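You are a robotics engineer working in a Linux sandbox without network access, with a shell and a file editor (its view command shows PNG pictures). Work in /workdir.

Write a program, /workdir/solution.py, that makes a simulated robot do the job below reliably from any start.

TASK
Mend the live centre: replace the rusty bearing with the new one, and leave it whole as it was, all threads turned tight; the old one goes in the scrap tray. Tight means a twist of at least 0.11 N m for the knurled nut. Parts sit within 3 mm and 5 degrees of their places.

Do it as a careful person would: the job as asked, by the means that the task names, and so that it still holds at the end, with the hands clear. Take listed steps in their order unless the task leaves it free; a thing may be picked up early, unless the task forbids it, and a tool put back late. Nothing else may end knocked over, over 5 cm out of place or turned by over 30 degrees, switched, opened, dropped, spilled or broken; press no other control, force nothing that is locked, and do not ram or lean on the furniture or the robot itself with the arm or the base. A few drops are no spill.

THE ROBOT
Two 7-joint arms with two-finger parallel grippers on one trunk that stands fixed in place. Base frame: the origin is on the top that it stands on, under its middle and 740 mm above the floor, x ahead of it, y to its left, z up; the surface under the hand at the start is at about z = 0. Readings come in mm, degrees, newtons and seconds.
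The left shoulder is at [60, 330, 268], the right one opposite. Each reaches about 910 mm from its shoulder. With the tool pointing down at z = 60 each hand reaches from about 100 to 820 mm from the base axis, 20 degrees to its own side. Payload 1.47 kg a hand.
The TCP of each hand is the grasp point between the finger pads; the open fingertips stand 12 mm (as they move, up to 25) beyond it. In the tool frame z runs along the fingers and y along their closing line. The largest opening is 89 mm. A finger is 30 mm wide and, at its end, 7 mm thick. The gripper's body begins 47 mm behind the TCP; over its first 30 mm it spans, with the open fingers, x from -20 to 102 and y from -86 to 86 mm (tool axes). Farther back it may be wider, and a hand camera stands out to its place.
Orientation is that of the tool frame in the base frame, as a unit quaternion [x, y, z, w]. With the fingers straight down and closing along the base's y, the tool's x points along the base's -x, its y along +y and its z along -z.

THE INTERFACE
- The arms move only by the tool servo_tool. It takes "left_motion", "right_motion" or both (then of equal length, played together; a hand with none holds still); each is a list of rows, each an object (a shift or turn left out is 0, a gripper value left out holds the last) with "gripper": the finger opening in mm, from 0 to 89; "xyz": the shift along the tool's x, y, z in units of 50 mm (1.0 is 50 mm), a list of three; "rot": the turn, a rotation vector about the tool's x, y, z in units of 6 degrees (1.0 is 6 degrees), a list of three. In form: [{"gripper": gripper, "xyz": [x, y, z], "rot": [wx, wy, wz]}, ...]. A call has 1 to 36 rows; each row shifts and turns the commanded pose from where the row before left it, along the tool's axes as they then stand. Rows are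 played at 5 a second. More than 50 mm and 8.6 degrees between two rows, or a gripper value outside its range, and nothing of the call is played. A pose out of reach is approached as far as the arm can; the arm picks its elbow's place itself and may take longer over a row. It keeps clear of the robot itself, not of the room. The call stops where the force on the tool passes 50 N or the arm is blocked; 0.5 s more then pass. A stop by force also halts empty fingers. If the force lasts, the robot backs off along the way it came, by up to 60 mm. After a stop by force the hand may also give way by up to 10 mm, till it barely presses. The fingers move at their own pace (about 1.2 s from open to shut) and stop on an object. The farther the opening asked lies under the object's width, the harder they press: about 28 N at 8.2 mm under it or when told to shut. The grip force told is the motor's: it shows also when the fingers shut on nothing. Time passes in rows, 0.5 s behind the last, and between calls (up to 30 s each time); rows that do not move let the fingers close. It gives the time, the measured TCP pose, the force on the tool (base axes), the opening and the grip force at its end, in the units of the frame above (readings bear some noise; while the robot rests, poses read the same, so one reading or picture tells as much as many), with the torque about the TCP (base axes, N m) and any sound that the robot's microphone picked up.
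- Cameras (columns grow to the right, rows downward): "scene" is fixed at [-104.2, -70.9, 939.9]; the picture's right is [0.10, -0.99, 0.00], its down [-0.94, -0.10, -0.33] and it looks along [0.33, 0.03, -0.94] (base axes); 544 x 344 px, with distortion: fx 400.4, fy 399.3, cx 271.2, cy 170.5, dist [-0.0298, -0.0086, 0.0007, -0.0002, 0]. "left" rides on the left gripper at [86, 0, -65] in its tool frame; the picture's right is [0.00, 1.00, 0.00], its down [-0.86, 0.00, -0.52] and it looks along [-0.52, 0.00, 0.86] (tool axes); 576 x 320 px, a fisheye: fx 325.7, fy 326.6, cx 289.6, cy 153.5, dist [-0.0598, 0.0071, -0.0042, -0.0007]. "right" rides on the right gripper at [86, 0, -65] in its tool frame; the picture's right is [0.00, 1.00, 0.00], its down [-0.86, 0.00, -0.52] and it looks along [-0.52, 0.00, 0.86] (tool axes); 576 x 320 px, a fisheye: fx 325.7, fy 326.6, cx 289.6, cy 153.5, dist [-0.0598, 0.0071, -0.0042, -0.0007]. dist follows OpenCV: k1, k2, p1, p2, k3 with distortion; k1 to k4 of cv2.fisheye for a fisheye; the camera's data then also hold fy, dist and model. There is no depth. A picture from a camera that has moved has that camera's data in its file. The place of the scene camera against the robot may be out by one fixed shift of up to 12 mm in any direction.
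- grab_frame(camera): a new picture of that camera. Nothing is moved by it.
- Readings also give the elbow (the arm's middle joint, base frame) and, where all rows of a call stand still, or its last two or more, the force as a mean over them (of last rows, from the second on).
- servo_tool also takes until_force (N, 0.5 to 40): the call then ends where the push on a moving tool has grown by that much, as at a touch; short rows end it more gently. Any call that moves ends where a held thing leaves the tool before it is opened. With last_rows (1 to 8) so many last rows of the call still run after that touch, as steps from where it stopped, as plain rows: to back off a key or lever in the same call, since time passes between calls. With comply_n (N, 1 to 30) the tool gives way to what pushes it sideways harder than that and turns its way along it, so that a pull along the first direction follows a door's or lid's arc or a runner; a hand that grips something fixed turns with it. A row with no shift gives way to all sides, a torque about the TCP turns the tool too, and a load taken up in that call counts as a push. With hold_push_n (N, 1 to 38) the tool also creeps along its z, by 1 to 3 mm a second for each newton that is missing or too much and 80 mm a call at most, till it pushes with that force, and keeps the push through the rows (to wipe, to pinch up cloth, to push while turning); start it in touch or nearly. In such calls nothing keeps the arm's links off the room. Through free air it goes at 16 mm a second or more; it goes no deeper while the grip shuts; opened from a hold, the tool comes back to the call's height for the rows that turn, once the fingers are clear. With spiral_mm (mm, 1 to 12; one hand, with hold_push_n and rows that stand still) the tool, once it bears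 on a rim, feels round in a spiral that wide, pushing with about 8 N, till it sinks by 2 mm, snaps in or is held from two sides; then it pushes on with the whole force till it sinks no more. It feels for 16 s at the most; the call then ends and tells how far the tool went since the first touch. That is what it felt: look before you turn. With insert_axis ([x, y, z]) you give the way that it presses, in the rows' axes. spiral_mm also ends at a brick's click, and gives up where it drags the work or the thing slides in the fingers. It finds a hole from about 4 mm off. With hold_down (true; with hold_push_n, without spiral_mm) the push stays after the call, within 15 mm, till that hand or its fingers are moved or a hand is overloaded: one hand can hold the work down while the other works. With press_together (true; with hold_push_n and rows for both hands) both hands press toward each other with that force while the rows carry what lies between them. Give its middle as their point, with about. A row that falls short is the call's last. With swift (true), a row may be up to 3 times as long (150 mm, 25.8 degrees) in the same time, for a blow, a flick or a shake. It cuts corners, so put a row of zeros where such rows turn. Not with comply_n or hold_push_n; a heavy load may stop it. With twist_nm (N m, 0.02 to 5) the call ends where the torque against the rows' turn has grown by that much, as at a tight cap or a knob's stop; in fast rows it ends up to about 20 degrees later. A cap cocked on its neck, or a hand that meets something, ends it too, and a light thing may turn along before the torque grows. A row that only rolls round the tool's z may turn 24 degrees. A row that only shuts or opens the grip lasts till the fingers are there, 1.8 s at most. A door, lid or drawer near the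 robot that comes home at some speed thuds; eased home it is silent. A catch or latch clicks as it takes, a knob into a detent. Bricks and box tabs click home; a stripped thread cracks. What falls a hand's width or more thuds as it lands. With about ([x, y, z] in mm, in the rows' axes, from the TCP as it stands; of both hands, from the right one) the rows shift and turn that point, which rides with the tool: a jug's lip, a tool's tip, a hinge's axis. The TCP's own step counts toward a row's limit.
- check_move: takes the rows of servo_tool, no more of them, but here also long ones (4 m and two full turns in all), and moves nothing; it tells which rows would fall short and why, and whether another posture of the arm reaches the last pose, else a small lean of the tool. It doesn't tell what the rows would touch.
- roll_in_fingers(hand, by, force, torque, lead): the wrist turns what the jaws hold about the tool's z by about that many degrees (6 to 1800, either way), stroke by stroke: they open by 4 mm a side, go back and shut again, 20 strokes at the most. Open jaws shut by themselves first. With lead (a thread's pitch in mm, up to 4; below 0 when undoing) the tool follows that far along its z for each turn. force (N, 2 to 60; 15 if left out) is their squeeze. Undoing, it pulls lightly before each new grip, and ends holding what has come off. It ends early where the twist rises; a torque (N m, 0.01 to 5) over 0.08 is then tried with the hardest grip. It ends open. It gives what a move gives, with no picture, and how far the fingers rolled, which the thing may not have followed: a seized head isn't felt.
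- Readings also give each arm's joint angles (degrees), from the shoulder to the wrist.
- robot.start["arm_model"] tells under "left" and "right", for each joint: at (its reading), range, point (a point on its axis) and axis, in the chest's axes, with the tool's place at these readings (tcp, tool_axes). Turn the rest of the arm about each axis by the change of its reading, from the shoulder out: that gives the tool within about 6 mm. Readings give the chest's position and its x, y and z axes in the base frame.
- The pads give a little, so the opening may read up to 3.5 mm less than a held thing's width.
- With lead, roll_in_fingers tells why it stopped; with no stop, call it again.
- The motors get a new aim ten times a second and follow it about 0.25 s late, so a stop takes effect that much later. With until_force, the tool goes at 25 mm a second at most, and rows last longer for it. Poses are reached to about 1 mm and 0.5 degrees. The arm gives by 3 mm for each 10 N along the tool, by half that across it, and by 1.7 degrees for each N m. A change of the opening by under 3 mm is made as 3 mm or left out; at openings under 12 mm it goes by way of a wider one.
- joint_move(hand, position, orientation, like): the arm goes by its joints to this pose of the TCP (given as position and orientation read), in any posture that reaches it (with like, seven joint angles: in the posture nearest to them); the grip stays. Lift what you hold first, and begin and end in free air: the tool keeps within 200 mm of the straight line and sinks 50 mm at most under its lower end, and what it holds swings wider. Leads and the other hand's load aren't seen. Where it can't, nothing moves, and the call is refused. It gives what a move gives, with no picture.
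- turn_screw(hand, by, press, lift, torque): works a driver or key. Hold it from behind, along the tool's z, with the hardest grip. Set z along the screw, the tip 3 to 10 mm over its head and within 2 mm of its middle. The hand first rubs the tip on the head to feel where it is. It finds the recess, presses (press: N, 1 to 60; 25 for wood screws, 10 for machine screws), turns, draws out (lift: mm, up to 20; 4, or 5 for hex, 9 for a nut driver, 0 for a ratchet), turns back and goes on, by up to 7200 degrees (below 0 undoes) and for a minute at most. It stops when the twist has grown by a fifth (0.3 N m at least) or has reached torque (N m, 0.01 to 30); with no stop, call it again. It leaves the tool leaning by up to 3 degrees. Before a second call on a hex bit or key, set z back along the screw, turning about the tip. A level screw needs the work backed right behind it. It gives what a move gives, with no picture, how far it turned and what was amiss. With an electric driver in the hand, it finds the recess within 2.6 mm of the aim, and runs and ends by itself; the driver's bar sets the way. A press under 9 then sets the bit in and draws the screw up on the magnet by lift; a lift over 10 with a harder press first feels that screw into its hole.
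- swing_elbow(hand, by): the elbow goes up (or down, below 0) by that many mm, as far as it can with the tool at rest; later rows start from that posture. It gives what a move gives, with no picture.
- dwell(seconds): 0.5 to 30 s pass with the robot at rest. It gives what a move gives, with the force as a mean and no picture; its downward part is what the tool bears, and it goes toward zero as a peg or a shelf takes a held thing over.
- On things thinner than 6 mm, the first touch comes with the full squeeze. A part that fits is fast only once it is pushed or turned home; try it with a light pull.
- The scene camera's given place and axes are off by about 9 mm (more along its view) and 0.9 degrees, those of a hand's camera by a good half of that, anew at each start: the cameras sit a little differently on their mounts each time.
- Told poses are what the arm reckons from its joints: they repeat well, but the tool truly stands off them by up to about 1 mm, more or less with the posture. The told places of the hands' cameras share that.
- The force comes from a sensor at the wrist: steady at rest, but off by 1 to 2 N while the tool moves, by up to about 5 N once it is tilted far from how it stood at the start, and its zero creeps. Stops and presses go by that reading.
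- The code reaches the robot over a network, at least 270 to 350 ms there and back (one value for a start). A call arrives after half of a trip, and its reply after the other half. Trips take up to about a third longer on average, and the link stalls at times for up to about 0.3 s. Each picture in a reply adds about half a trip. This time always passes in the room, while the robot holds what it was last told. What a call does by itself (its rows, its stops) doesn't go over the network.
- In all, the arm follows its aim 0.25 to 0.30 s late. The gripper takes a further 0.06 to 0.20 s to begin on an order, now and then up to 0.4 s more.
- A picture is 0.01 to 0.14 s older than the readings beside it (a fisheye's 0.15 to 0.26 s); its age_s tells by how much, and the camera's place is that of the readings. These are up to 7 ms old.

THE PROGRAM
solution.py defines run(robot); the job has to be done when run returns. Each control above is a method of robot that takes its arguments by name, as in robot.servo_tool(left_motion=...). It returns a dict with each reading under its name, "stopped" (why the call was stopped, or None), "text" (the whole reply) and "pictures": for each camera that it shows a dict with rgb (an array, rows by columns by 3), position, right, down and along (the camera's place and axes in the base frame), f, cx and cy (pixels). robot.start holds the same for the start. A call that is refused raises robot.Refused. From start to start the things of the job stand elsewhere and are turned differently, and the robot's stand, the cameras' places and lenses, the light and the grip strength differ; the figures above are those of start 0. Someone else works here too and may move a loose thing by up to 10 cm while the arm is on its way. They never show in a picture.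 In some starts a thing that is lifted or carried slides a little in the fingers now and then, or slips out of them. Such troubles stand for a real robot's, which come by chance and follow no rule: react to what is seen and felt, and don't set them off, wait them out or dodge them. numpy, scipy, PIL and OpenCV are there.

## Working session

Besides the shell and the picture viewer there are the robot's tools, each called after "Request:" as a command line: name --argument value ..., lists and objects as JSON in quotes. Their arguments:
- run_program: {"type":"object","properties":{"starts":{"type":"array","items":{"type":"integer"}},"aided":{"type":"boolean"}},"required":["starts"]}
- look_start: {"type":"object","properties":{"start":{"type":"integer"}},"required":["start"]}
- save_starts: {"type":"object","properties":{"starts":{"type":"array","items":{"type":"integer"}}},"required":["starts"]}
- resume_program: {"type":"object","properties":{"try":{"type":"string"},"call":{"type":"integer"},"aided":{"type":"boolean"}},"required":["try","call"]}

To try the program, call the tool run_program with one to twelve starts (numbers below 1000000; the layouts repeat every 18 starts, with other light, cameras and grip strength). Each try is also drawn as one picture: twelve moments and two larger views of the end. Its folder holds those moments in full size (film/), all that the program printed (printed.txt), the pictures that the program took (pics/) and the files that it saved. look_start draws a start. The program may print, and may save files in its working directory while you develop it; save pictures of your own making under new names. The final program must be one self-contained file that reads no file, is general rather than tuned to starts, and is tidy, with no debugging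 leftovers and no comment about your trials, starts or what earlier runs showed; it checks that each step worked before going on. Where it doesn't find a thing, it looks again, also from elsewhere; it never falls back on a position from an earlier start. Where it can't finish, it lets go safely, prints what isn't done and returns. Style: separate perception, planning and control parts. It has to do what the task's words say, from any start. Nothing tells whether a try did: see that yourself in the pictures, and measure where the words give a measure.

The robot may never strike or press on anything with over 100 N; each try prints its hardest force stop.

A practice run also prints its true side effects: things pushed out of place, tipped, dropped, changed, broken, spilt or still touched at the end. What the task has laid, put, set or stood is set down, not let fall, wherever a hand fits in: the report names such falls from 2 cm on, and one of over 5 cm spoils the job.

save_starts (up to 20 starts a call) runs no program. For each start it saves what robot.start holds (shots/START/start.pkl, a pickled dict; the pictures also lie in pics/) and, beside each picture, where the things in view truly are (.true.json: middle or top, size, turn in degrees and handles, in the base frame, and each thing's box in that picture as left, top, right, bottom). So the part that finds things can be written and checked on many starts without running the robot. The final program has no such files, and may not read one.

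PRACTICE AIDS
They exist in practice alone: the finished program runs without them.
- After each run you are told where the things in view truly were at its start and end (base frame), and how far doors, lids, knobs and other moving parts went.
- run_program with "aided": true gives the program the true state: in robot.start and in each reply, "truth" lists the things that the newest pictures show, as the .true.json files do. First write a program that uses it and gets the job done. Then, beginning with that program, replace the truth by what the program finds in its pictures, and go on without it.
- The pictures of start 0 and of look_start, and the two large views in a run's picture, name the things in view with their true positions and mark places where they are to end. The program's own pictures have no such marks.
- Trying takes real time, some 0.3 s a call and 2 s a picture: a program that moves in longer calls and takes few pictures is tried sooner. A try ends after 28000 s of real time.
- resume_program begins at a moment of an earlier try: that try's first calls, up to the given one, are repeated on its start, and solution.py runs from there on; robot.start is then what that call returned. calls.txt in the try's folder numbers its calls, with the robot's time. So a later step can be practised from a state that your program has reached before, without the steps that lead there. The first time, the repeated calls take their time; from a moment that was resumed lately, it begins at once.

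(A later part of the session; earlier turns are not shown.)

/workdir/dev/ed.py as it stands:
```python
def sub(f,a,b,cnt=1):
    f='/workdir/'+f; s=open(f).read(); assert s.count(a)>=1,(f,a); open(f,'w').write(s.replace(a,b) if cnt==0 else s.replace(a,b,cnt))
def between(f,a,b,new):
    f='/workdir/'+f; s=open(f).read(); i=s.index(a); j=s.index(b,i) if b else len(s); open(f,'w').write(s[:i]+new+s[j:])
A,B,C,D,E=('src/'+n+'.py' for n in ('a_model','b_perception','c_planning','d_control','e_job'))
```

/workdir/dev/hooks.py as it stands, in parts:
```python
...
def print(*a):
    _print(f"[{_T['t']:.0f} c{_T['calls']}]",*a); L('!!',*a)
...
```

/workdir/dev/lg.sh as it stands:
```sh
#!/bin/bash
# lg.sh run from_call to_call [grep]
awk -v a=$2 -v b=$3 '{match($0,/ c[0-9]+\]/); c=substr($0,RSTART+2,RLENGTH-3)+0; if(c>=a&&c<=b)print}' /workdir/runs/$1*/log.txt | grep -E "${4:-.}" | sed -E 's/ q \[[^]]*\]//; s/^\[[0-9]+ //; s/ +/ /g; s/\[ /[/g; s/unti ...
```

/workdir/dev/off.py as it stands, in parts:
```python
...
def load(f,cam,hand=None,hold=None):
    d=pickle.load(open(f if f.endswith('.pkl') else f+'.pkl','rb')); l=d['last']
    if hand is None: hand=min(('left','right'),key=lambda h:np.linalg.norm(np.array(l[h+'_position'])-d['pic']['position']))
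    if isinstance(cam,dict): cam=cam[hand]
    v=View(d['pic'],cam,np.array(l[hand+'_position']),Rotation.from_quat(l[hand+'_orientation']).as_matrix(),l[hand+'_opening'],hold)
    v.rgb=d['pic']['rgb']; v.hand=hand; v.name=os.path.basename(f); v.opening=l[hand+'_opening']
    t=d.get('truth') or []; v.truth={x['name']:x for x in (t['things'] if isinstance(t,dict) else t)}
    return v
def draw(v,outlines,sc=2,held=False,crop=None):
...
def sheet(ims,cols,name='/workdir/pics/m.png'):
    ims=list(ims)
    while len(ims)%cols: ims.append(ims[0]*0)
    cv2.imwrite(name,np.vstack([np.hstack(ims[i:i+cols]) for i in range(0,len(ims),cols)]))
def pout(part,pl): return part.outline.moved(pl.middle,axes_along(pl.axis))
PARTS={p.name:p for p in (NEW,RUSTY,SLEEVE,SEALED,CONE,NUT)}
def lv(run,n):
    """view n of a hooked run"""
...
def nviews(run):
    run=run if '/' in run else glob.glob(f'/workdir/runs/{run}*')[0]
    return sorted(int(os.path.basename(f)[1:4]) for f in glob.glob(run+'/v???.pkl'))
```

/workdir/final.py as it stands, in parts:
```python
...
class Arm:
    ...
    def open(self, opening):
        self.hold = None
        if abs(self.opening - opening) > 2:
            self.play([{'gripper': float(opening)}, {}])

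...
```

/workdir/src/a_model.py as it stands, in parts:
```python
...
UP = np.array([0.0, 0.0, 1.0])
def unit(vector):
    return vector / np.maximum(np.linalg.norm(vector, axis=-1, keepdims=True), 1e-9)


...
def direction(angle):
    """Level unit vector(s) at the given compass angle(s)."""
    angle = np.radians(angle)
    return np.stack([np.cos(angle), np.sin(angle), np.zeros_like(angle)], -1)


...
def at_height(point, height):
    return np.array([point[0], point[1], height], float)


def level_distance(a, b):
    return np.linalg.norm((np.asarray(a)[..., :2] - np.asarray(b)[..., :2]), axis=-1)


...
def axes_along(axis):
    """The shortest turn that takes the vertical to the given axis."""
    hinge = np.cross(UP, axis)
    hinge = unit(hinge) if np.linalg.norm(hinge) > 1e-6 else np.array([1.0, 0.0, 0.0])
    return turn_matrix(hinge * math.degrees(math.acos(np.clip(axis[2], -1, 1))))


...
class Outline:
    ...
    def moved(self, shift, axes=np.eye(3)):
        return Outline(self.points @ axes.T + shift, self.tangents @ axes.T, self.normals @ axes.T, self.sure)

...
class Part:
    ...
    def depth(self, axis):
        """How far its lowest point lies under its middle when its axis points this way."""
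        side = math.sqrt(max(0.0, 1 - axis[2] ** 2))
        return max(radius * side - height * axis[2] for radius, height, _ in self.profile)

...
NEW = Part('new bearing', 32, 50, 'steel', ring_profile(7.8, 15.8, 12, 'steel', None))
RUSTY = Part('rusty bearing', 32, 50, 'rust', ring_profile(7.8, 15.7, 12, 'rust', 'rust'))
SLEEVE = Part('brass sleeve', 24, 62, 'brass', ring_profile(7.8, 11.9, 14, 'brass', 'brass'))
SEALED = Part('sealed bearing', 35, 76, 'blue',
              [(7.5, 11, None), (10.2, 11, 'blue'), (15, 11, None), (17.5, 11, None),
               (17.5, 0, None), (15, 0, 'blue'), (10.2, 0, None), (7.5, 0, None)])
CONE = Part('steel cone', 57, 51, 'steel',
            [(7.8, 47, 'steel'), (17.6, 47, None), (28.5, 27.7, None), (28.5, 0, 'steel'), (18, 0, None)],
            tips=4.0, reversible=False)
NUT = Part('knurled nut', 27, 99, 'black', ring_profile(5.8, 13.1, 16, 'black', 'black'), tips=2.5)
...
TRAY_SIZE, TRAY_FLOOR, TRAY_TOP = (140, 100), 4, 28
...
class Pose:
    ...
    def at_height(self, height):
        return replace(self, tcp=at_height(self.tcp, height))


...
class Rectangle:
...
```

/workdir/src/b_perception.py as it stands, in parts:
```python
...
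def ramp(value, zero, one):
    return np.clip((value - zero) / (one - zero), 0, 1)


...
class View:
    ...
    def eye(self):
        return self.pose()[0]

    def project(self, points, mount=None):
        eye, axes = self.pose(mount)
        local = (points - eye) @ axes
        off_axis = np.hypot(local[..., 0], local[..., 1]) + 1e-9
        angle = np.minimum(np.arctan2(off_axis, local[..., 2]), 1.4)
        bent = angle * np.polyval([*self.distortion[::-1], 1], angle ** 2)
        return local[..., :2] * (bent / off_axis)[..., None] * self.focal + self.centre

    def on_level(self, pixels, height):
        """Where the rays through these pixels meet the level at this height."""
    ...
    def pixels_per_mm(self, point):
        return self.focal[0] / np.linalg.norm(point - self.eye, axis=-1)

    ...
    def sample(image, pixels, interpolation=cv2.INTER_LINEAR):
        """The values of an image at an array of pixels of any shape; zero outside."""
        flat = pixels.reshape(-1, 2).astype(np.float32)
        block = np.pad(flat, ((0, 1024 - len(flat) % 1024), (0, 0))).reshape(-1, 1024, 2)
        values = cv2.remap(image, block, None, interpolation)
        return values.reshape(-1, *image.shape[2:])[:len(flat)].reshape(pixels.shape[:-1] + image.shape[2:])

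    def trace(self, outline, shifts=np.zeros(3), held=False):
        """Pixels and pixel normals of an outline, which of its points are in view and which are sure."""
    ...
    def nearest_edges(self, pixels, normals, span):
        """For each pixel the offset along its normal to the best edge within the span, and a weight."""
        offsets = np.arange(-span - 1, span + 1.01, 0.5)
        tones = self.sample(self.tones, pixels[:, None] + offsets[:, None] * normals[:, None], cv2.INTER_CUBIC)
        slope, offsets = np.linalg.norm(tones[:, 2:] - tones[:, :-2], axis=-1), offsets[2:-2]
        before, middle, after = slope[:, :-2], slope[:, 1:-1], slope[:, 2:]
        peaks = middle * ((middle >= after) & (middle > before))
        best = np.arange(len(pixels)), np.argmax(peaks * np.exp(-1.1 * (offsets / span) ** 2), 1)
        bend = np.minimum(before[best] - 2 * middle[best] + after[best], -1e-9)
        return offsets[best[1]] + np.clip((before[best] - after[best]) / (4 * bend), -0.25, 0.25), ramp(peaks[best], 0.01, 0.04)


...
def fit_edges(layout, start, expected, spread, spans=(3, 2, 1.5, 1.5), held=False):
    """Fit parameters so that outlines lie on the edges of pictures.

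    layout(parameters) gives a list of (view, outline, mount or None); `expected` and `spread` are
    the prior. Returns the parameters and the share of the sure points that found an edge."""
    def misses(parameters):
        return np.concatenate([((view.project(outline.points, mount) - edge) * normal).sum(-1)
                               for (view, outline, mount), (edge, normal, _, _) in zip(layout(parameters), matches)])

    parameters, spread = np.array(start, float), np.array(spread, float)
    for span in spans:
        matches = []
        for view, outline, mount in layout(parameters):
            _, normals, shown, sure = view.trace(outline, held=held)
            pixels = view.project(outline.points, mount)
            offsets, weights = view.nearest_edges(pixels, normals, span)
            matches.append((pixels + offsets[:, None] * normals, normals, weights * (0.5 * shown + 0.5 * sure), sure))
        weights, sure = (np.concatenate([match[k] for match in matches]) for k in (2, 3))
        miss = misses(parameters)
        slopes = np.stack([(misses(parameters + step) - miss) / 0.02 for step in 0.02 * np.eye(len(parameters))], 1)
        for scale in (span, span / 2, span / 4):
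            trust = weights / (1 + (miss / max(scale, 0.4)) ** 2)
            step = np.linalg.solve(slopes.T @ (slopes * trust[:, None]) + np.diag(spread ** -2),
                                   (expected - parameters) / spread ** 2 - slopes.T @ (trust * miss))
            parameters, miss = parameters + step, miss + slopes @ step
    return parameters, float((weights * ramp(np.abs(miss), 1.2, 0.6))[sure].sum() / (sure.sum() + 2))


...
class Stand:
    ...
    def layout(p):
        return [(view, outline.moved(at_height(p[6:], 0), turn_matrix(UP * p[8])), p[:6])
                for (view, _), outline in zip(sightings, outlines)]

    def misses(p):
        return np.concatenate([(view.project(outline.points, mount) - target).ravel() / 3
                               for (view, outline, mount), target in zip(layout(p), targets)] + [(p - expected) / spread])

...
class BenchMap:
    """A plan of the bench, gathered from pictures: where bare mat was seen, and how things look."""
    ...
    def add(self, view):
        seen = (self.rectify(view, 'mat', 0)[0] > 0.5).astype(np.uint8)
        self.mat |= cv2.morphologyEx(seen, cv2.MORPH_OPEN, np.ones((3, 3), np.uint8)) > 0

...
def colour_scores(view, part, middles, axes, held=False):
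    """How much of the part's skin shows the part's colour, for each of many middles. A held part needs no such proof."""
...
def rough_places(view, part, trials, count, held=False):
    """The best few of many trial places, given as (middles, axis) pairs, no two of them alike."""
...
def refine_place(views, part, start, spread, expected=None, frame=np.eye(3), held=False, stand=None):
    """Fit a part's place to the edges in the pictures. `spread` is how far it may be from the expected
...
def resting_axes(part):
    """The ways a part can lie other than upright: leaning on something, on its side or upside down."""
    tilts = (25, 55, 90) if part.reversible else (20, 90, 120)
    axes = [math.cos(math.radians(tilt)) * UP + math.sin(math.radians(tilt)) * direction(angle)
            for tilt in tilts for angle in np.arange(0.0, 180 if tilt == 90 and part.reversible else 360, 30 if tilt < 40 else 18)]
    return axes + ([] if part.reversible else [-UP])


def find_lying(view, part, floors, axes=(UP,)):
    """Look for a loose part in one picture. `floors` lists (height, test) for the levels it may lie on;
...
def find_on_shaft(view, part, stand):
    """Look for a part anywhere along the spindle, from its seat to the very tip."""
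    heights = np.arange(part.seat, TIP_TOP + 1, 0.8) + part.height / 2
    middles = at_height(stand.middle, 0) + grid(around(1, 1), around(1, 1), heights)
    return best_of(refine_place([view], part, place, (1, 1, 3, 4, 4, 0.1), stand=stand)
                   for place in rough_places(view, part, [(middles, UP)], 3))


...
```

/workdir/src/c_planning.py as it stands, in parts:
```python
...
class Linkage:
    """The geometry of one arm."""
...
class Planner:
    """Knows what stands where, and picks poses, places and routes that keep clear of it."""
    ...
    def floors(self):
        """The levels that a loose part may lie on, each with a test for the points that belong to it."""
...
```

```bash
cd /workdir && dev/lg.sh 017_start5 352 400 | cut -c1-140; dev/lg.sh 017_start5 186 200 '=' ; dev/lg.sh 017_start5 400 972 'STOP|!!|check:|nut_rise|tighten' | cut -c1-200 | head -40
```

```text
c352] r 2 [225.3 39.8 131.1] h-44 l-0.0 F [-0.1 0.2 0.4] Tz -0.01 op 35.9 
c353] r 31 [225.2 40. 130.8] h176 l0.2 F [-0.1 0.2 0.7] Tz -0.01 op 35.9 
c354] r 3 [225.2 40. 130.8] h176 l0.2 F [0.1 0. 0.6] Tz -0.01 op 26.5 
c355] r 30 {'twist_nm': 0.08} [225.1 40. 129.7] h-44 l0.3 F [0.9 1.6 0.5] Tz -0.03 op 26.5 
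c356] r 2 [225.1 39.9 130.4] h-44 l0.3 F [-0.1 0.2 0.5] Tz 0.0 op 35.7 
c357] r 31 [224.8 40.2 129.3] h176 l-0.2 F [-0.2 0. 0.3] Tz -0.01 op 35.7 
c358] r 3 [224.7 39.9 129.3] h176 l-0.2 F [-0.2 0.3 0.6] Tz -0.02 op 27.3 
c359] r 30 {'twist_nm': 0.08} [225.3 40. 128.5] h14 l-0.1 F [-0.3 -0.1 0.5] Tz -0.1 op 26.9 STOP22 torque grew by 
c359] = nut_window -> (-44.03 175.97)
c360] r 2 [225.4 40. 128.5] h15 l-0.1 F [-0.1 -0.1 0.4] Tz -0.01 op 35.9 
c361] r 14 [225.2 40.2 125.9] h96 l-0.2 F [0.1 0.1 0.4] Tz 0.0 op 35.9 
c362] r 3 [225. 40.3 125.9] h96 l-0.2 F [-0.7 0.1 0.8] Tz -0.01 op 26.5 
c363] r 3 [225. 40.3 125.9] h94 l-0.2 F [-0.3 -0.1 0.5] Tz 0.11 op 26.5 
c364] r 3 [225.1 40.3 125.9] h92 l-0.2 F [0.1 -0.1 0.4] Tz 0.11 op 26.5 
c365] r 3 [225.1 40.3 125.8] h90 l-0.2 F [0.5 0.6 0.7] Tz 0.08 op 26.5 
c366] r 3 [225.1 40.2 125.8] h89 l-0.2 F [0.4 0.4 0.5] Tz 0.13 op 26.5 
c367] r 3 [225.1 40.2 125.8] h88 l0.0 F [0.4 0.4 0.8] Tz 0.15 op 26.5 
c368] r 3 [225.1 40.2 125.8] h86 l-0.2 F [0.3 0.2 0.5] Tz 0.16 op 26.5 
c369] r 3 [225.1 40.2 125.8] h85 l-0.2 F [0.4 0.1 0.8] Tz 0.14 op 26.5 
c370] r 3 [225.1 40.2 125.8] h83 l-0.0 F [0.3 0. 0.8] Tz 0.15 op 26.5 
c371] r 3 [225.1 40.2 125.8] h82 l-0.0 F [0.3 0. 0.4] Tz 0.19 op 26.5 
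c371] = tighten -> 0.20
c372] r 2 [225.3 39.7 126.4] h81 l0.1 F [0.1 0.1 0.6] Tz -0.01 op 38.9 
c373] r 3 [225. 40.3 144.9] h81 l0.1 F [0.3 0. 0.6] Tz -0.01 op 38.9 
c375] r 18 [224.9 40.5 164.9] h80 l-0.0 F [0.1 0. 0.8] Tz -0.01 op 38.9 
c376] = find_on_shaft v71 knurled nut -> (P[224.8 40.8 106.8]t3@-90 0.55) TRUE[225.0, 40.0, 107.0]t0
c378] r 16 [224.9 40.6 164.9] h80 l-0.0 F [0. 0.2 0.7] Tz -0.01 op 38.9 
c379] = find_on_shaft v72 knurled nut -> (P[224.5 40.5 106.5]t3@-102 0.60) TRUE[225.0, 40.0, 107.0]t0
c379] !! Trying to screw the knurled nut tight: the nut is not seen on the spindle.
c379] > line_up knurled nut
c379] > find knurled nut
c380] r 2 [224.9 40.5 164.8] h80 l-0.0 F [0. 0.1 0.6] Tz -0.01 op 88.4 
c382] r 16 [224.9 40.5 164.8] h80 l-0.0 F [0.1 0. 0.6] Tz -0.01 op 88.4 
c383] = find_on_shaft v73 knurled nut -> (P[224.9 40.5 106.6]t2@-61 0.59) TRUE[225.0, 40.0, 107.0]t0
c385] r 19 [224.7 64.8 199.9] h60 l-0.0 F [-0.1 0.1 0.4] Tz -0.01 op 88.4 
c386] = find_lying v74 knurled nut -> (P[260.5 93. 18. ]t0@-48 0.40) TRUE[225.0, 40.0, 107.0]t0
c386] = find_lying v74 knurled nut -> (P[195.8 -24.2 12.9]t24@39 0.54) TRUE[225.0, 40.0, 107.0]t0
c388] r 28 [199.8 40.4 200.2] h-180 l-0.3 F [0. 0.1 0.5] Tz 0.0 op 88.4 
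c389] = find_lying v75 knurled nut -> (P[298.3 41.4 8. ]t0@179 0.47) TRUE[225.0, 40.0, 107.0]t0
c389] = find_lying v75 knurled nut -> (P[302.8 41.3 15.7]t67@177 0.57) TRUE[225.0, 40.0, 107.0]t0
c391] r 17 [302.5 41. 150.5] h140 l0.1 F [0. 0. 0.4] Tz -0.01 op 88.4 
c392] = find_lying v76 knurled nut -> (P[216.3 -5.9 18. ]t0@61 0.36) TRUE[225.0, 40.0, 107.0]t0
c392] = find_lying v76 knurled nut -> (P[215. -20.5 22.9]t89@85 0.51) TRUE[225.0, 40.0, 107.0]t0
c392] = inspect knurled nut -> None TRUE[225.0, 40.0, 107.0]t0
c394] r 31 [250.2 14.8 200.3] h-40 l0.2 F [0. 0.1 0.5] Tz -0.01 op 88.4 
c395] = find_lying v77 knurled nut -> (P[263.2 -11.2 18. ]t0@146 0.44) TRUE[225.0, 40.0, 107.0]t0
c395] = find_lying v77 knurled nut -> (P[349.2 720.7 14.9]t19@89 0.74) TRUE[225.0, 40.0, 107.0]t0
c397] r 35 [250.6 14.9 379.9] h61 l0.1 F [0.2 0. 0.7] Tz -0.01 op 88.4 
c398] joint r 0 [395.2 -90.3 408.3] h38 l3.4 F [-0.2 0.1 0.4] Tz 0.0 op 88.4 
c399] joint r 0 [494.8 -247.8 395.3] h15 l0.6 F [-0.1 -0.3 0.2] Tz -0.01 op 88.4 
c400] joint r 0 [520.3 -433. 379.2] h-10 l-1.5 F [-0.2 -0.1 0.4] Tz 0.0 op 88.4 
c186] = find_lying v39 rusty bearing -> (P[213.3 -149.4 10. ]t0@112 0.68) TRUE[214.0, -150.0, 10.0]t0
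c189] = find_lying v40 new bearing -> (P[317.7 85.2 5.9]t0@-153 0.74) TRUE[318.0, 85.0, 6.0]t0
c193] = learn_hold v41 -> (H[-0.2 0. 21.1]u0.2s[-0.8 -0.3 21.1]u-0.2 0.79) TRUE[318.0, 85.0, 6.0]t0inhand[0.4 0.3 21. ]
c196] = find_in_hand v42 -> (H[-0.2 0. 21.1]u0.2s[-0.8 -0.3 21.1]u-0.2 0.76) TRUE[318.0, 85.0, 67.0]t0inhand[0.3 -0.1 20.6]
c199] = find_in_hand v43 -> (H[-0.2 0. 21.9]u0.2s[-0.8 -0.6 21.9]u-0.3 0.49) TRUE[225.0, 41.0, 126.0]t1inhand[0.7 0.1 21.4]
c199] = align_stand v43 -> ([224.2 40.6 -0.4]a90.0 0.78)
c479] !! Trying to screw the knurled nut tight: the left hand did not get where it was sent.
c541] !! Trying to screw the knurled nut tight: the right hand finds no way to where it is needed.
c675] = tighten -> 0.31
c683] !! Trying to screw the knurled nut tight: the nut is not seen on the spindle.
c905] !! Trying to screw the knurled nut tight: the left hand did not get where it was sent.
c907] !! Trying to screw the knurled nut tight: the left hand did not get where it was sent.
c970] !! Trying to screw the knurled nut tight: the right hand did not get where it was sent.
c970] !! Stopped: could not screw the knurled nut tight. Not done: screw the knurled nut tight; see that the rusty bearing lies in the tray.
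```

```bash
cd /workdir && dev/lg.sh 017_start0 108 135 | cut -c1-170; dev/lg.sh 017_start0 215 310 '=|!!' | cut -c1-130 | head -24; dev/lg.sh 017_start5 400 972 'passed|50 N|blocked|stopped' | cut -c1-200 | head; grep -n 'force' runs/017_start5/calls.txt | grep -v until | head -5 | cut -c1-200
```

```text
c108] r 19 [223.6 172.1 86.9] h160 l0.2 F [0.5 -0.2 -1.1] Tz 0.01 op 26.4 
c108] > set_down right [224.9 171.8 27.3]h160l0
c109] = find_in_hand v20 -> (H[-1.7 0. 20.4]u0.0s[2.6 -0.4 20.4]u-2.0 0.73) TRUE[221.0, 173.0, 67.0]t1inhand[2.7 0. 19.9]
c110] r 13 {'uf': 5} [223.7 171.8 36.1] h160 l0.2 F [0.6 -0.4 -0.8] Tz 0.01 op 26.4 
c111] r 16 {'uf': 3.0} [223.6 171.7 27.6] h160 l0.2 F [0.5 -0.1 0.1] Tz 0.01 op 26.4 STOP12 force on the t 
c112] r 2 [223.6 171.7 27.5] h160 l0.2 F [0.6 -0.2 -0.2] Tz 0.01 op 42.9 
c113] r 4 [223.9 171.3 83.7] h160 l0.2 F [0.7 -0.4 -0.7] Tz 0.01 op 42.9 
c114] = find_lying v21 knurled nut -> (P[220.4 172.1 8.1]t0@-13 0.71) TRUE[221.0, 173.0, 8.0]t0
c114] > attempt take off the steel cone .
c114] > lift_off steel cone
c115] r 2 [223.9 171.3 83.5] h160 l0.2 F [0.7 -0.4 -0.6] Tz 0.0 op 72.9 
c117] r 19 [224.9 40.1 151.7] h66 l0.0 F [0.5 0. -0.6] Tz 0.01 op 72.9 
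c118] = find_on_shaft v22 steel cone -> (P[224.3 39.9 75.6]t0@-129 0.65) TRUE[225.0, 40.0, 74.0]t0
c119] r 3 [224.9 40.1 151.7] h66 l0.0 F [0.2 0.1 -0.5] Tz 0.01 op 72.9 
c120] r 21 {'uf': 6} [225.3 39.8 75.6] h66 l0.0 F [0.5 -0.4 -0.2] Tz 0.01 op 72.9 
c121] r 3 [225.3 39.7 75.9] h66 l0.1 F [0.1 -0.9 0.4] Tz 0.02 op 56.8 
c122] = learn_hold v23 -> (H[0. 0. 1.9]u0.0s[-1.7 -0.9 1.9]u-0.7 0.71) TRUE[225.0, 40.0, 75.0]t0inhand[0.2 -0.4 0.9]
c123] r 20 {'uf': 14} [224.6 39.2 145.8] h66 l0.0 F [0.6 -0.4 -5.3] Tz 0.0 op 56.8 
c123] > lay_aside right
c125] r 19 [284.4 -105.3 84.8] h50 l-0.2 F [0.7 -0.2 -5.1] Tz 0.01 op 56.8 
c125] > set_down right [285.1 -104.2 25.4]h50l0
c126] = find_in_hand v24 -> (H[1.2 0. 0. ]u0.0s[-0.5 -0.9 0. ]u2.0 0.60) TRUE[285.0, -105.0, 84.0]t1inhand[0.6 0.3 0.8]
c127] r 13 {'uf': 5} [285.3 -104.5 31.8] h50 l0.1 F [1.3 -0.1 -0.4] Tz -0.01 op 56.8 STOP13 force on the t 
c127] !! Trying to take off the steel cone: the steel cone did not come down on a free floor.
c128] r 15 {'uf': 20} [285.1 -104.9 83.9] h50 l0.0 F [0.5 -0.4 -5.6] Tz 0.0 op 56.8 
c129] r 3 [285.1 -104.9 83.9] h50 l0.0 F [0.4 -0.4 -5.7] Tz 0.01 op 56.8 
c129] > lay_aside right
c131] r 16 [284.1 -104.9 83.4] h50 l0.0 F [0.5 -0.2 -5.4] Tz 0.0 op 56.8 
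c131] > set_down right [284.3 -105.2 23.5]h50l0
c132] = find_in_hand v25 -> (H[-1.5 0. 7.8]u0.0s[-3.2 -0.7 7.8]u0.4 0.71) TRUE[283.0, -106.0, 75.0]t0inhand[-1.5 -0.1 8.4]
c133] r 11 {'uf': 5} [283.8 -105.8 39.1] h50 l0.0 F [0.6 -0.1 -5.3] Tz 0.01 op 56.8 
c134] r 16 {'uf': 3.0} [284.2 -105.7 32.2] h50 l0.0 F [0.6 -0.4 -5.6] Tz 0.01 op 56.8 STOP11 force on the t 
c135] r 2 [284.5 -105.4 31.9] h50 l0.0 F [0.4 -0.2 -0.4] Tz 0.01 op 72.9 
c217] = find_lying v47 new bearing -> (P[278.4 -639.3 6. ]t0@-93 0.72) TRUE[349.0, -7.0, 6.0]t0
c220] = find_lying v48 new bearing -> (P[32.9 -639.9 6. ]t0@-9 0.21) TRUE[349.0, -7.0, 6.0]t0
c220] !! Trying to fit the new bearing: the new bearing is no longer where it was.
c224] = find_lying v49 new bearing -> (P[96.5 -373.5 6. ]t0@129 0.58) TRUE[349.0, -7.0, 6.0]t0
c224] = find_lying v49 new bearing -> (P[103.1 -381.2 12.5]t17@155 0.51) TRUE[349.0, -7.0, 6.0]t0
c236] = find_lying v50 new bearing -> (P[84.3 279.2 6.2]t0@154 0.62) TRUE[349.0, -7.0, 6.0]t0
c236] = find_lying v50 new bearing -> (P[204. 100.5 12.4]t21@1 0.57) TRUE[349.0, -7.0, 6.0]t0
c239] = find_lying v51 new bearing -> (P[350.9 -6.7 6. ]t0@36 0.91) TRUE[349.0, -7.0, 6.0]t0
c239] = inspect new bearing -> None TRUE[349.0, -7.0, 6.0]t0
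c251] = find_lying v52 new bearing -> (P[435.4 42.5 6. ]t0@155 0.46) TRUE[349.0, -7.0, 6.0]t0
c251] = find_lying v52 new bearing -> (P[79.2 -396.4 12.2]t34@92 0.00) TRUE[349.0, -7.0, 6.0]t0
c254] = find_lying v53 new bearing -> (P[298.6 -23.1 6. ]t0@82 0.59) TRUE[349.0, -7.0, 6.0]t0
c254] = find_lying v53 new bearing -> (P[470. 213.9 16.8]t96@71 0.69) TRUE[349.0, -7.0, 6.0]t0
c258] = find_lying v54 new bearing -> (P[347.8 -7.7 6. ]t0@86 0.63) TRUE[349.0, -7.0, 6.0]t0
c258] = find_lying v54 new bearing -> (P[348.6 -11.7 16.1]t60@-86 0.66) TRUE[349.0, -7.0, 6.0]t0
c261] = find_lying v55 new bearing -> (P[134.2 729.9 6.1]t0@79 0.62) TRUE[349.0, -7.0, 6.0]t0
c261] = find_lying v55 new bearing -> (P[347.4 -9.4 11.8]t15@31 0.64) TRUE[349.0, -7.0, 6.0]t0
c261] = inspect new bearing -> P[347.4 -7.9 6.1]t3@51 TRUE[349.0, -7.0, 6.0]t0
c265] = find_lying v56 new bearing -> (P[347.4 -7.7 6. ]t0@21 0.60) TRUE[349.0, -7.0, 6.0]t0
c265] !! Trying to fit the new bearing: the new bearing is no longer where it was.
c269] = find_lying v57 new bearing -> (P[347.3 -7.8 6. ]t0@-53 0.72) TRUE[349.0, -7.0, 6.0]t0
c269] = find_lying v57 new bearing -> (P[347.5 -11.3 12.2]t5@51 0.73) TRUE[349.0, -7.0, 6.0]t0
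c272] = find_lying v58 new bearing -> (P[347.5 -7.5 6. ]t0@24 0.68) TRUE[349.0, -7.0, 6.0]t0
c272] = find_lying v58 new bearing -> (P[348.2 -9.6 11.1]t9@63 0.69) TRUE[349.0, -7.0, 6.0]t0
c479] l 8 [679.7 266.2 295.2] h-59 l0.4 F [-0.3 0.7 -0.1] Tz -0.02 op 88.8 STOP4 force on the too ['stops so far: 1, the hardest at 50 N']
c481] l 18 [538.1 281.3 380.6] h-6 l-0.3 F [0.1 0.6 -0.3] Tz -0.01 op 88.8 ['stops so far: 1, the hardest at 50 N']
c482] joint l 0 [539.5 361.5 394.5] h4 l1.2 F [0. 0.7 -0.1] Tz -0.02 op 88.8 ['stops so far: 1, the hardest at 50 N']
c483] joint l 0 [524.5 445.1 416.2] h14 l3.6 F [-0.1 0.4 -0.3] Tz -0.02 op 88.8 ['stops so far: 1, the hardest at 50 N']
c484] joint l 0 [495.1 530.2 426.1] h24 l4.6 F [-0.2 0.6 -0.2] Tz -0.02 op 88.8 ['stops so far: 1, the hardest at 50 N']
c485] joint l 0 [456.3 610.2 415.1] h34 l3.0 F [-0.1 0.5 -0.3] Tz -0.03 op 88.8 ['stops so far: 1, the hardest at 50 N']
c486] joint l 0 [410. 681.9 390.6] h44 l-0.1 F [-0.1 0.6 -0.1] Tz -0.02 op 88.8 ['stops so far: 1, the hardest at 50 N']
c487] joint r 0 [448.1 -596.9 411.7] h-33 l1.4 F [0.1 -0.1 0.4] Tz -0.01 op 88.4 ['stops so far: 1, the hardest at 50 N']
c488] joint r 0 [438.9 -572.8 423.3] h-32 l1.9 F [0.1 -0.4 0.6] Tz -0.01 op 88.4 ['stops so far: 1, the hardest at 50 N']
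c489] joint r 0 [437.5 -547. 413.4] h-30 l0.1 F [0.2 0. 0.9] Tz -0.01 op 88.4 ['stops so far: 1, the hardest at 50 N']
```

View /workdir/runs/017_start5/film.png

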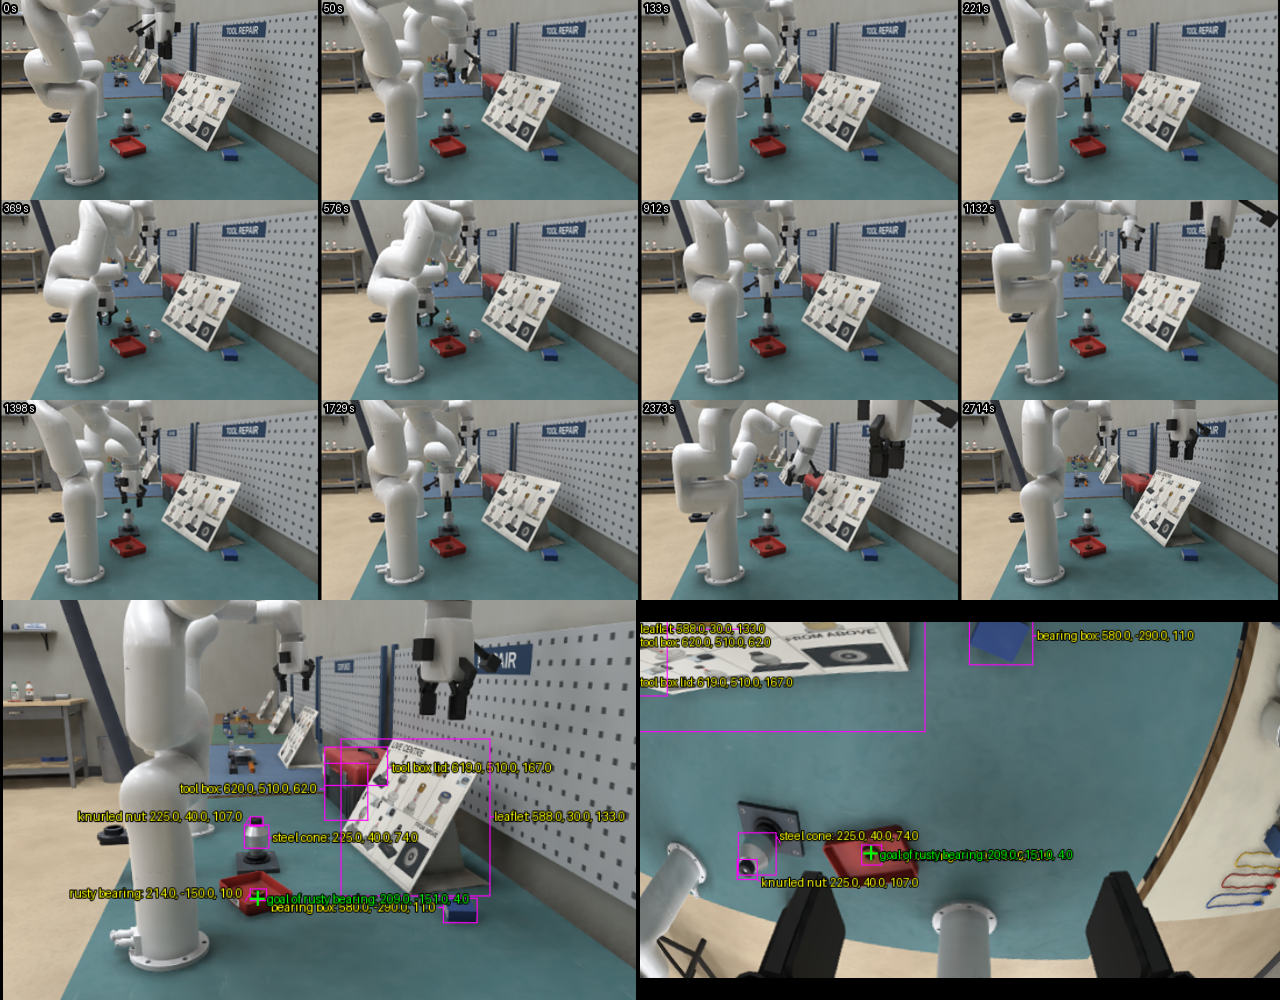

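```bash
cd /workdir && cat >> dev/off.py <<'EOF'
exec(compile(open('/workdir/src/c_planning.py').read(),'c','exec'))
def plan_of(run):
    run=run if '/' in run else glob.glob(f'/workdir/runs/{run}*')[0]
    st=pickle.load(open(f"/workdir/shots/{int(run.split('start')[-1])%18}/start.pkl",'rb'))
    b=BenchMap()
    for n in range(1,11): b.add(lv(run,n))
    ns=nviews(run); v=lv(run,min(ns[-1],20))
    return Planner(b,v.stand,Rectangle(*v.d['tray'],TRAY_SIZE),[Linkage(st,h) for h in('left','right')])
EOF
dev/lg.sh 017_start0 0 70 'find_lying|rect|calib' | cut -c1-130
cat > dev/t7.py <<'EOF'
exec(open('/workdir/dev/off.py').read())
ims=[]
for run,n,p in (('017_start0',56,NEW),('017_start0',58,NEW),('017_start0',54,NEW),('017_start0',47,NEW),('017_start5',63,NUT),('017_start5',71,NUT),('017_start5',52,SLEEVE),('017_start0',50,NEW)):
    v=lv(run,n); pl=plan_of(run)
    place,q=find_lying(v,p,pl.floors()) if n not in(71,52) else find_on_shaft(v,p,v.stand)
    ims.append(draw(v,[pout(p,place)],4,False,(place.middle,180)))
sheet(ims,4)
EOF
python3 dev/t7.py
```

```text
c22] = find_rectangle grey -> ([224. 44. 0.]a90.0 0.76)
c22] = find_rectangle red -> ([152. -136. 0.]a110.0 0.77)
c22] = find_lying v1 new bearing -> (P[716.8 -344.9 6. ]t0@39 0.69) TRUE[349.0, -7.0, 6.0]t0
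c22] = find_lying v2 new bearing -> (P[-29. 328.4 6. ]t0@6 0.53) TRUE[349.0, -7.0, 6.0]t0
c22] = find_lying v3 new bearing -> (P[350.9 -2.7 6. ]t0@16 0.87) TRUE[349.0, -7.0, 6.0]t0
c22] = find_lying v4 new bearing -> (P[347.2 -1.8 6. ]t0@-90 0.94) TRUE[349.0, -7.0, 6.0]t0
c22] = find_lying v5 new bearing -> (P[344.1 -5. 6. ]t0@-96 0.89) TRUE[349.0, -7.0, 6.0]t0
c22] = find_lying v6 new bearing -> (P[702.9 325.4 6. ]t0@100 0.60) TRUE[349.0, -7.0, 6.0]t0
c22] = find_lying v7 new bearing -> (P[759.6 -312. 6. ]t0@-8 0.60) TRUE[349.0, -7.0, 6.0]t0
c22] = find_lying v8 new bearing -> (P[-31.2 353.3 6.1]t0@143 0.45) TRUE[349.0, -7.0, 6.0]t0
c22] = find_lying v9 new bearing -> (P[353.3 -4.3 6. ]t0@-69 0.79) TRUE[349.0, -7.0, 6.0]t0
c22] = find_lying v10 new bearing -> (P[351.8 -9.9 6. ]t0@32 0.83) TRUE[349.0, -7.0, 6.0]t0
c47] = calibrate -> ([223.8 39.2 0. ]a90.0 0.72)
```

View /workdir/pics/m.png

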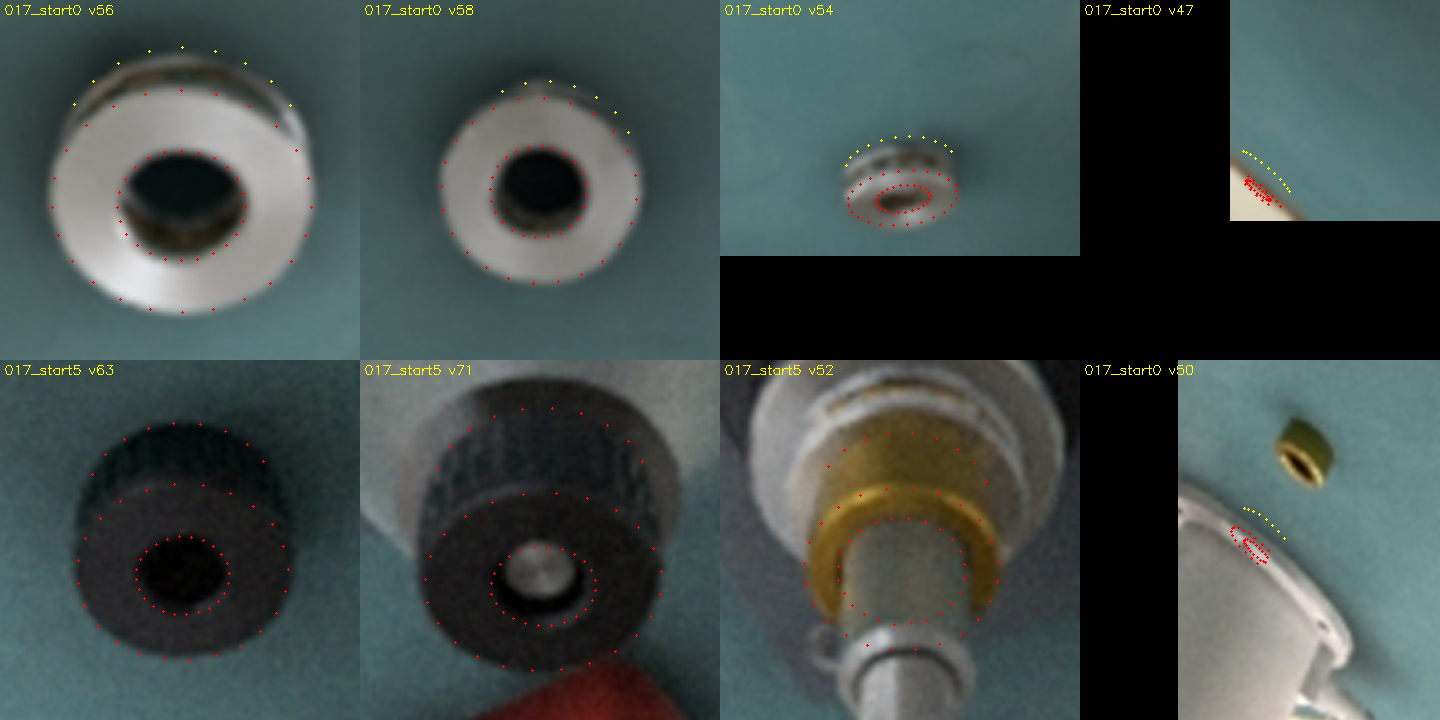

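```bash
cd /workdir && python3 - <<'EOF'
exec(open('dev/ed.py').read())
# tolerance that grows with the scale of the picture
between(B,"    parameters, spread = np.array(start, float), np.array(spread, float)","        miss = misses(parameters)\n",'''    parameters, spread = np.array(start, float), np.array(spread, float)
    view, outline, _ = layout(parameters)[0]
    blur = 0.4 + 0.25 * view.pixels_per_mm(outline.points.mean(0))  # the rims are rounded
    for span in spans:
        matches = []
        for view, outline, mount in layout(parameters):
            _, normals, shown, sure = view.trace(outline, held=held)
            pixels = view.project(outline.points, mount)
            offsets, weights = view.nearest_edges(pixels, normals, max(span, 2.2 * blur))
            matches.append((pixels + offsets[:, None] * normals, normals, weights * (0.5 * shown + 0.5 * sure), sure))
        weights, sure = (np.concatenate([match[k] for match in matches]) for k in (2, 3))
''')
sub(B,"np.maximum(scale, 0.4)","xx") if 0 else None
sub(B,"max(scale, 0.4))","max(scale, 0.7 * blur))")
sub(B,"ramp(np.abs(miss), 1.2, 0.6))","ramp(np.abs(miss), 2 * blur, blur))")
sub(B,"ramp(peaks[best], 0.01, 0.04)","ramp(peaks[best], 0.008, 0.03)")
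EOF
cat > dev/t8.py <<'EOF'
exec(open('/workdir/dev/off.py').read())
def feats(v,p,pl):
    axes=axes_along(pl.axis); o=p.outline.moved(pl.middle,axes)
    _,e=fit_edges(lambda q:[(v,o.moved(q),None)],np.zeros(3),np.zeros(3),[.01]*3,(1.5,))
    col=colour_scores(v,p,pl.middle,axes); px=v.project(o.points); ppm=v.pixels_per_mm(pl.middle)
    d=direction(np.arange(24)*15.)[:,:2]; ring=px[np.argmax(px@d.T,0)]+d*(2.5+3*ppm)
    w=v.sample(v.beyond_hand,ring); n=w.sum()+1e-6
    own=(w*v.sample(v.colours[p.colour],ring)).sum()/n; fl=(w*v.sample(np.maximum(v.colours['mat'],v.colours['red']),ring)).sum()/n
    shown=v.sample(v.beyond_hand,px).mean()
    mt=v.sample(v.colours['mat'],px.mean(0)+.6*(px-px.mean(0))).mean()
    return [e,col,own,fl,shown,ppm,np.degrees(np.arcsin(unit(v.eye-pl.middle)[2])),mt]
R=[]
for run in sys.argv[2:]:
    plan=plan_of(run); seen=[]
    for n in nviews(run):
        v=lv(run,n); key=np.r_[v.tcp,100*v.axes[:2,0]]
        if any(np.abs(key-k).max()<8 for k in seen): continue
        seen.append(key)
        if len(seen)>70: break
        for pi,p in enumerate(PARTS.values()):
            if v.hold and v.hold.part is p: continue
            t=v.truth.get(p.name)
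            for axes in ((UP,),resting_axes(p)) if len(seen)%4==pi%4 else ((UP,),):
                colour = cv2.blur(v.colours[p.colour] * v.beyond_hand, (5, 5))
                reach = 2 * round(p.radius * v.pixels_per_mm(at_height(v.tcp, 0))) + 1
                rows, columns = np.nonzero(cv2.dilate(colour, np.ones((reach, reach), np.uint8))[::2, ::2] > 0.5)
                pixels = 2.0 * np.c_[columns, rows]; trials=[]
                for height, contains in plan.floors():
                    g=v.on_level(pixels, height + p.height / 2)
                    ph = pixels[contains(g)&(level_distance(g,v.eye)<1.8*v.eye[2])]
                    trials += [(v.on_level(ph, height + p.depth(a)), a) for a in axes if len(ph)]
                up=len(axes)==1
                for c in rough_places(v,p,trials,3):
                    pl,q=refine_place([v],p,c,(5,5,.5,.1,.1,.1) if up else (5,5,2,15,15,15))
                    err=np.linalg.norm(pl.middle-t['centre']) if t else 999
                    R.append((run,n,pi,up,err,q,*feats(v,p,pl),*pl.middle))
pickle.dump(R,open(f'/tmp/f{sys.argv[1]}.pkl','wb'))
EOF
export OMP_NUM_THREADS=1 OPENBLAS_NUM_THREADS=1; time (python3 dev/t8.py 0 017_start0 & python3 dev/t8.py 1 017_start5; wait)
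cat > dev/t9.py <<'EOF'
import pickle,glob,numpy as np
np.set_printoptions(suppress=True,linewidth=220,precision=2)
R=sum((pickle.load(open(f,'rb')) for f in glob.glob('/tmp/f?.pkl')),[]); X=np.array([r[1:] for r in R],float)
print('e col own floor shown ppm elev matin')
for pi,nm in enumerate('NEW RUSTY SLEEVE SEALED CONE NUT'.split()):
    m=X[:,1]==pi; T=m&(X[:,2]==1)&(X[:,3]<np.where(X[:,0]<19,8,2.5))&(X[:,9]>.8); F=m&(X[:,3]>25)
    print(nm,T.sum(),F.sum()); print(' true q',np.percentile(X[T,4],[0,5,20,50]),' p5',np.percentile(X[T,5:13],5,0),'p95',np.percentile(X[T,5:13],95,0))
    for i in np.nonzero(F)[0][np.argsort(-X[F,4])][:4]: print('  false',R[i][0],X[i,[0,2]],X[i,4:5],X[i,5:13],X[i,13:].round())
EOF
python3 dev/t9.py
```

```text
e col own floor shown ppm elev matin
NEW 93 333
 true q [0.31 0.42 0.7  0.79]  p5 [ 0.42  0.96  0.    1.    1.    0.59 33.22  0.  ] p95 [ 0.91  0.96  0.    1.    1.    1.95 75.29  0.17]
  false 017_start0 [29.  0.] [0.81] [ 0.75  0.89  0.    1.    0.36  1.65 43.17  0.  ] [225. 172.  13.]
  false 017_start5 [86.  0.] [0.8] [ 0.8   0.95  0.58  0.41  1.    0.65 62.78  0.  ] [182.  29.  22.]
  false 017_start5 [85.  1.] [0.8] [ 0.78  0.96  0.77  0.21  1.    0.66 65.2   0.  ] [195.   8.  16.]
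  false 017_start5 [87.  1.] [0.8] [ 0.8   0.96  0.61  0.38  1.    0.67 66.92  0.  ] [188.  51.  16.]
RUSTY 17 26
 true q [0.39 0.55 0.71 0.76]  p5 [ 0.56  0.71  0.    0.85  0.89  0.63 34.52  0.  ] p95 [ 0.87  0.96  0.01  1.    1.    2.07 68.36  0.  ]
  false 017_start5 [64.  1.] [0.85] [ 0.85  0.84  0.05  0.83  0.41  0.62 29.05  0.  ] [ 212. -176.    6.]
  false 017_start5 [31.  1.] [0.78] [ 0.78  0.82  0.01  0.    0.16  1.78 47.5   0.  ] [211.   9.  16.]
  false 017_start0 [32.  0.] [0.78] [ 0.79  0.89  0.51  0.    0.08  1.93 49.41  0.  ] [214.  13.  26.]
  false 017_start0 [32.  0.] [0.78] [ 0.8   0.84  0.    0.    0.3   1.94 51.64  0.  ] [216.  19.  22.]
SLEEVE 16 10
 true q [0.14 0.15 0.3  0.69]  p5 [ 0.42  0.35  0.    1.    1.    0.41 32.9   0.  ] p95 [ 0.91  0.95  0.    1.    1.    1.48 68.18  0.  ]
  false 017_start0 [4. 1.] [0.32] [ 0.36  0.68  0.    0.    0.71  0.45 38.79  0.  ] [ 670. -342.    7.]
  false 017_start0 [4. 1.] [0.26] [ 0.22  0.8   0.    0.    0.54  0.44 38.55  0.  ] [ 673. -346.    7.]
  false 017_start5 [24.  0.] [0.23] [ 0.59  0.4   0.    0.5   0.47  1.74 46.06  0.16] [324.  85.  14.]
  false 017_start0 [4. 1.] [0.18] [ 0.34  0.47  0.    0.    0.81  0.45 39.04  0.  ] [ 666. -338.    7.]
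SEALED 16 56
 true q [0.35 0.36 0.49 0.91]  p5 [ 0.52  0.52  0.    1.    0.84  0.76 38.98  0.  ] p95 [ 0.96  0.96  0.    1.    1.    1.58 58.81  0.23]
  false 017_start5 [7. 0.] [0.6] [ 0.72  0.6   0.33  0.3   1.    0.61 56.51  0.58] [ 591. -257.   17.]
  false 017_start5 [7. 0.] [0.6] [ 0.77  0.59  0.28  0.3   1.    0.61 56.66  0.59] [ 589. -256.   18.]
  false 017_start5 [7. 0.] [0.59] [ 0.71  0.6   0.27  0.32  1.    0.61 57.33  0.59] [ 581. -254.   18.]
  false 017_start0 [71.  0.] [0.5] [ 0.49  0.93  0.15  0.78  0.59  0.84 29.98  0.15] [ 551. -289.   17.]
CONE 38 427
 true q [0.52 0.54 0.66 0.87]  p5 [ 0.53  0.95  0.    0.8   0.86  0.58 32.96  0.  ] p95 [ 0.95  0.96  0.    1.    1.    1.97 80.63  0.12]
  false 017_start5 [18.  1.] [0.79] [ 0.63  0.89  0.14  0.    0.47  0.82 29.22  0.  ] [-43. -45.  23.]
  false 017_start5 [83.  1.] [0.78] [ 0.79  0.91  0.75  0.    0.71  0.49 30.83  0.  ] [ 646. -281.   23.]
  false 017_start0 [51.  0.] [0.74] [ 0.74  0.93  0.    1.    0.38  1.19 42.3   0.23] [304.  12.  32.]
  false 017_start0 [32.  1.] [0.73] [ 0.68  0.8   0.33  0.    0.17  1.91 44.79  0.08] [200.   8.  34.]
NUT 29 455
 true q [0.36 0.38 0.43 0.66]  p5 [ 0.38  0.65  0.    1.    1.    0.58 35.4   0.  ] p95 [ 0.88  0.83  0.    1.    1.    1.94 66.55  0.01]
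  false 017_start5 [63.  0.] [0.85] [ 0.84  0.86  1.    0.    0.15  1.22 28.32  0.  ] [214.  25.  23.]
  false 017_start5 [4. 1.] [0.81] [ 0.8   0.95  0.    0.48  1.    0.58 53.17  0.  ] [178.  -1.  18.]
  false 017_start5 [4. 1.] [0.8] [ 0.8   0.95  0.    0.48  1.    0.58 53.17  0.  ] [178.  -1.  18.]
  false 017_start5 [4. 1.] [0.8] [ 0.81  0.94  0.    0.47  1.    0.57 53.19  0.  ] [173.  -6.   8.]
real	4m33.468s
user	8m19.183s
sys	0m24.638s
```

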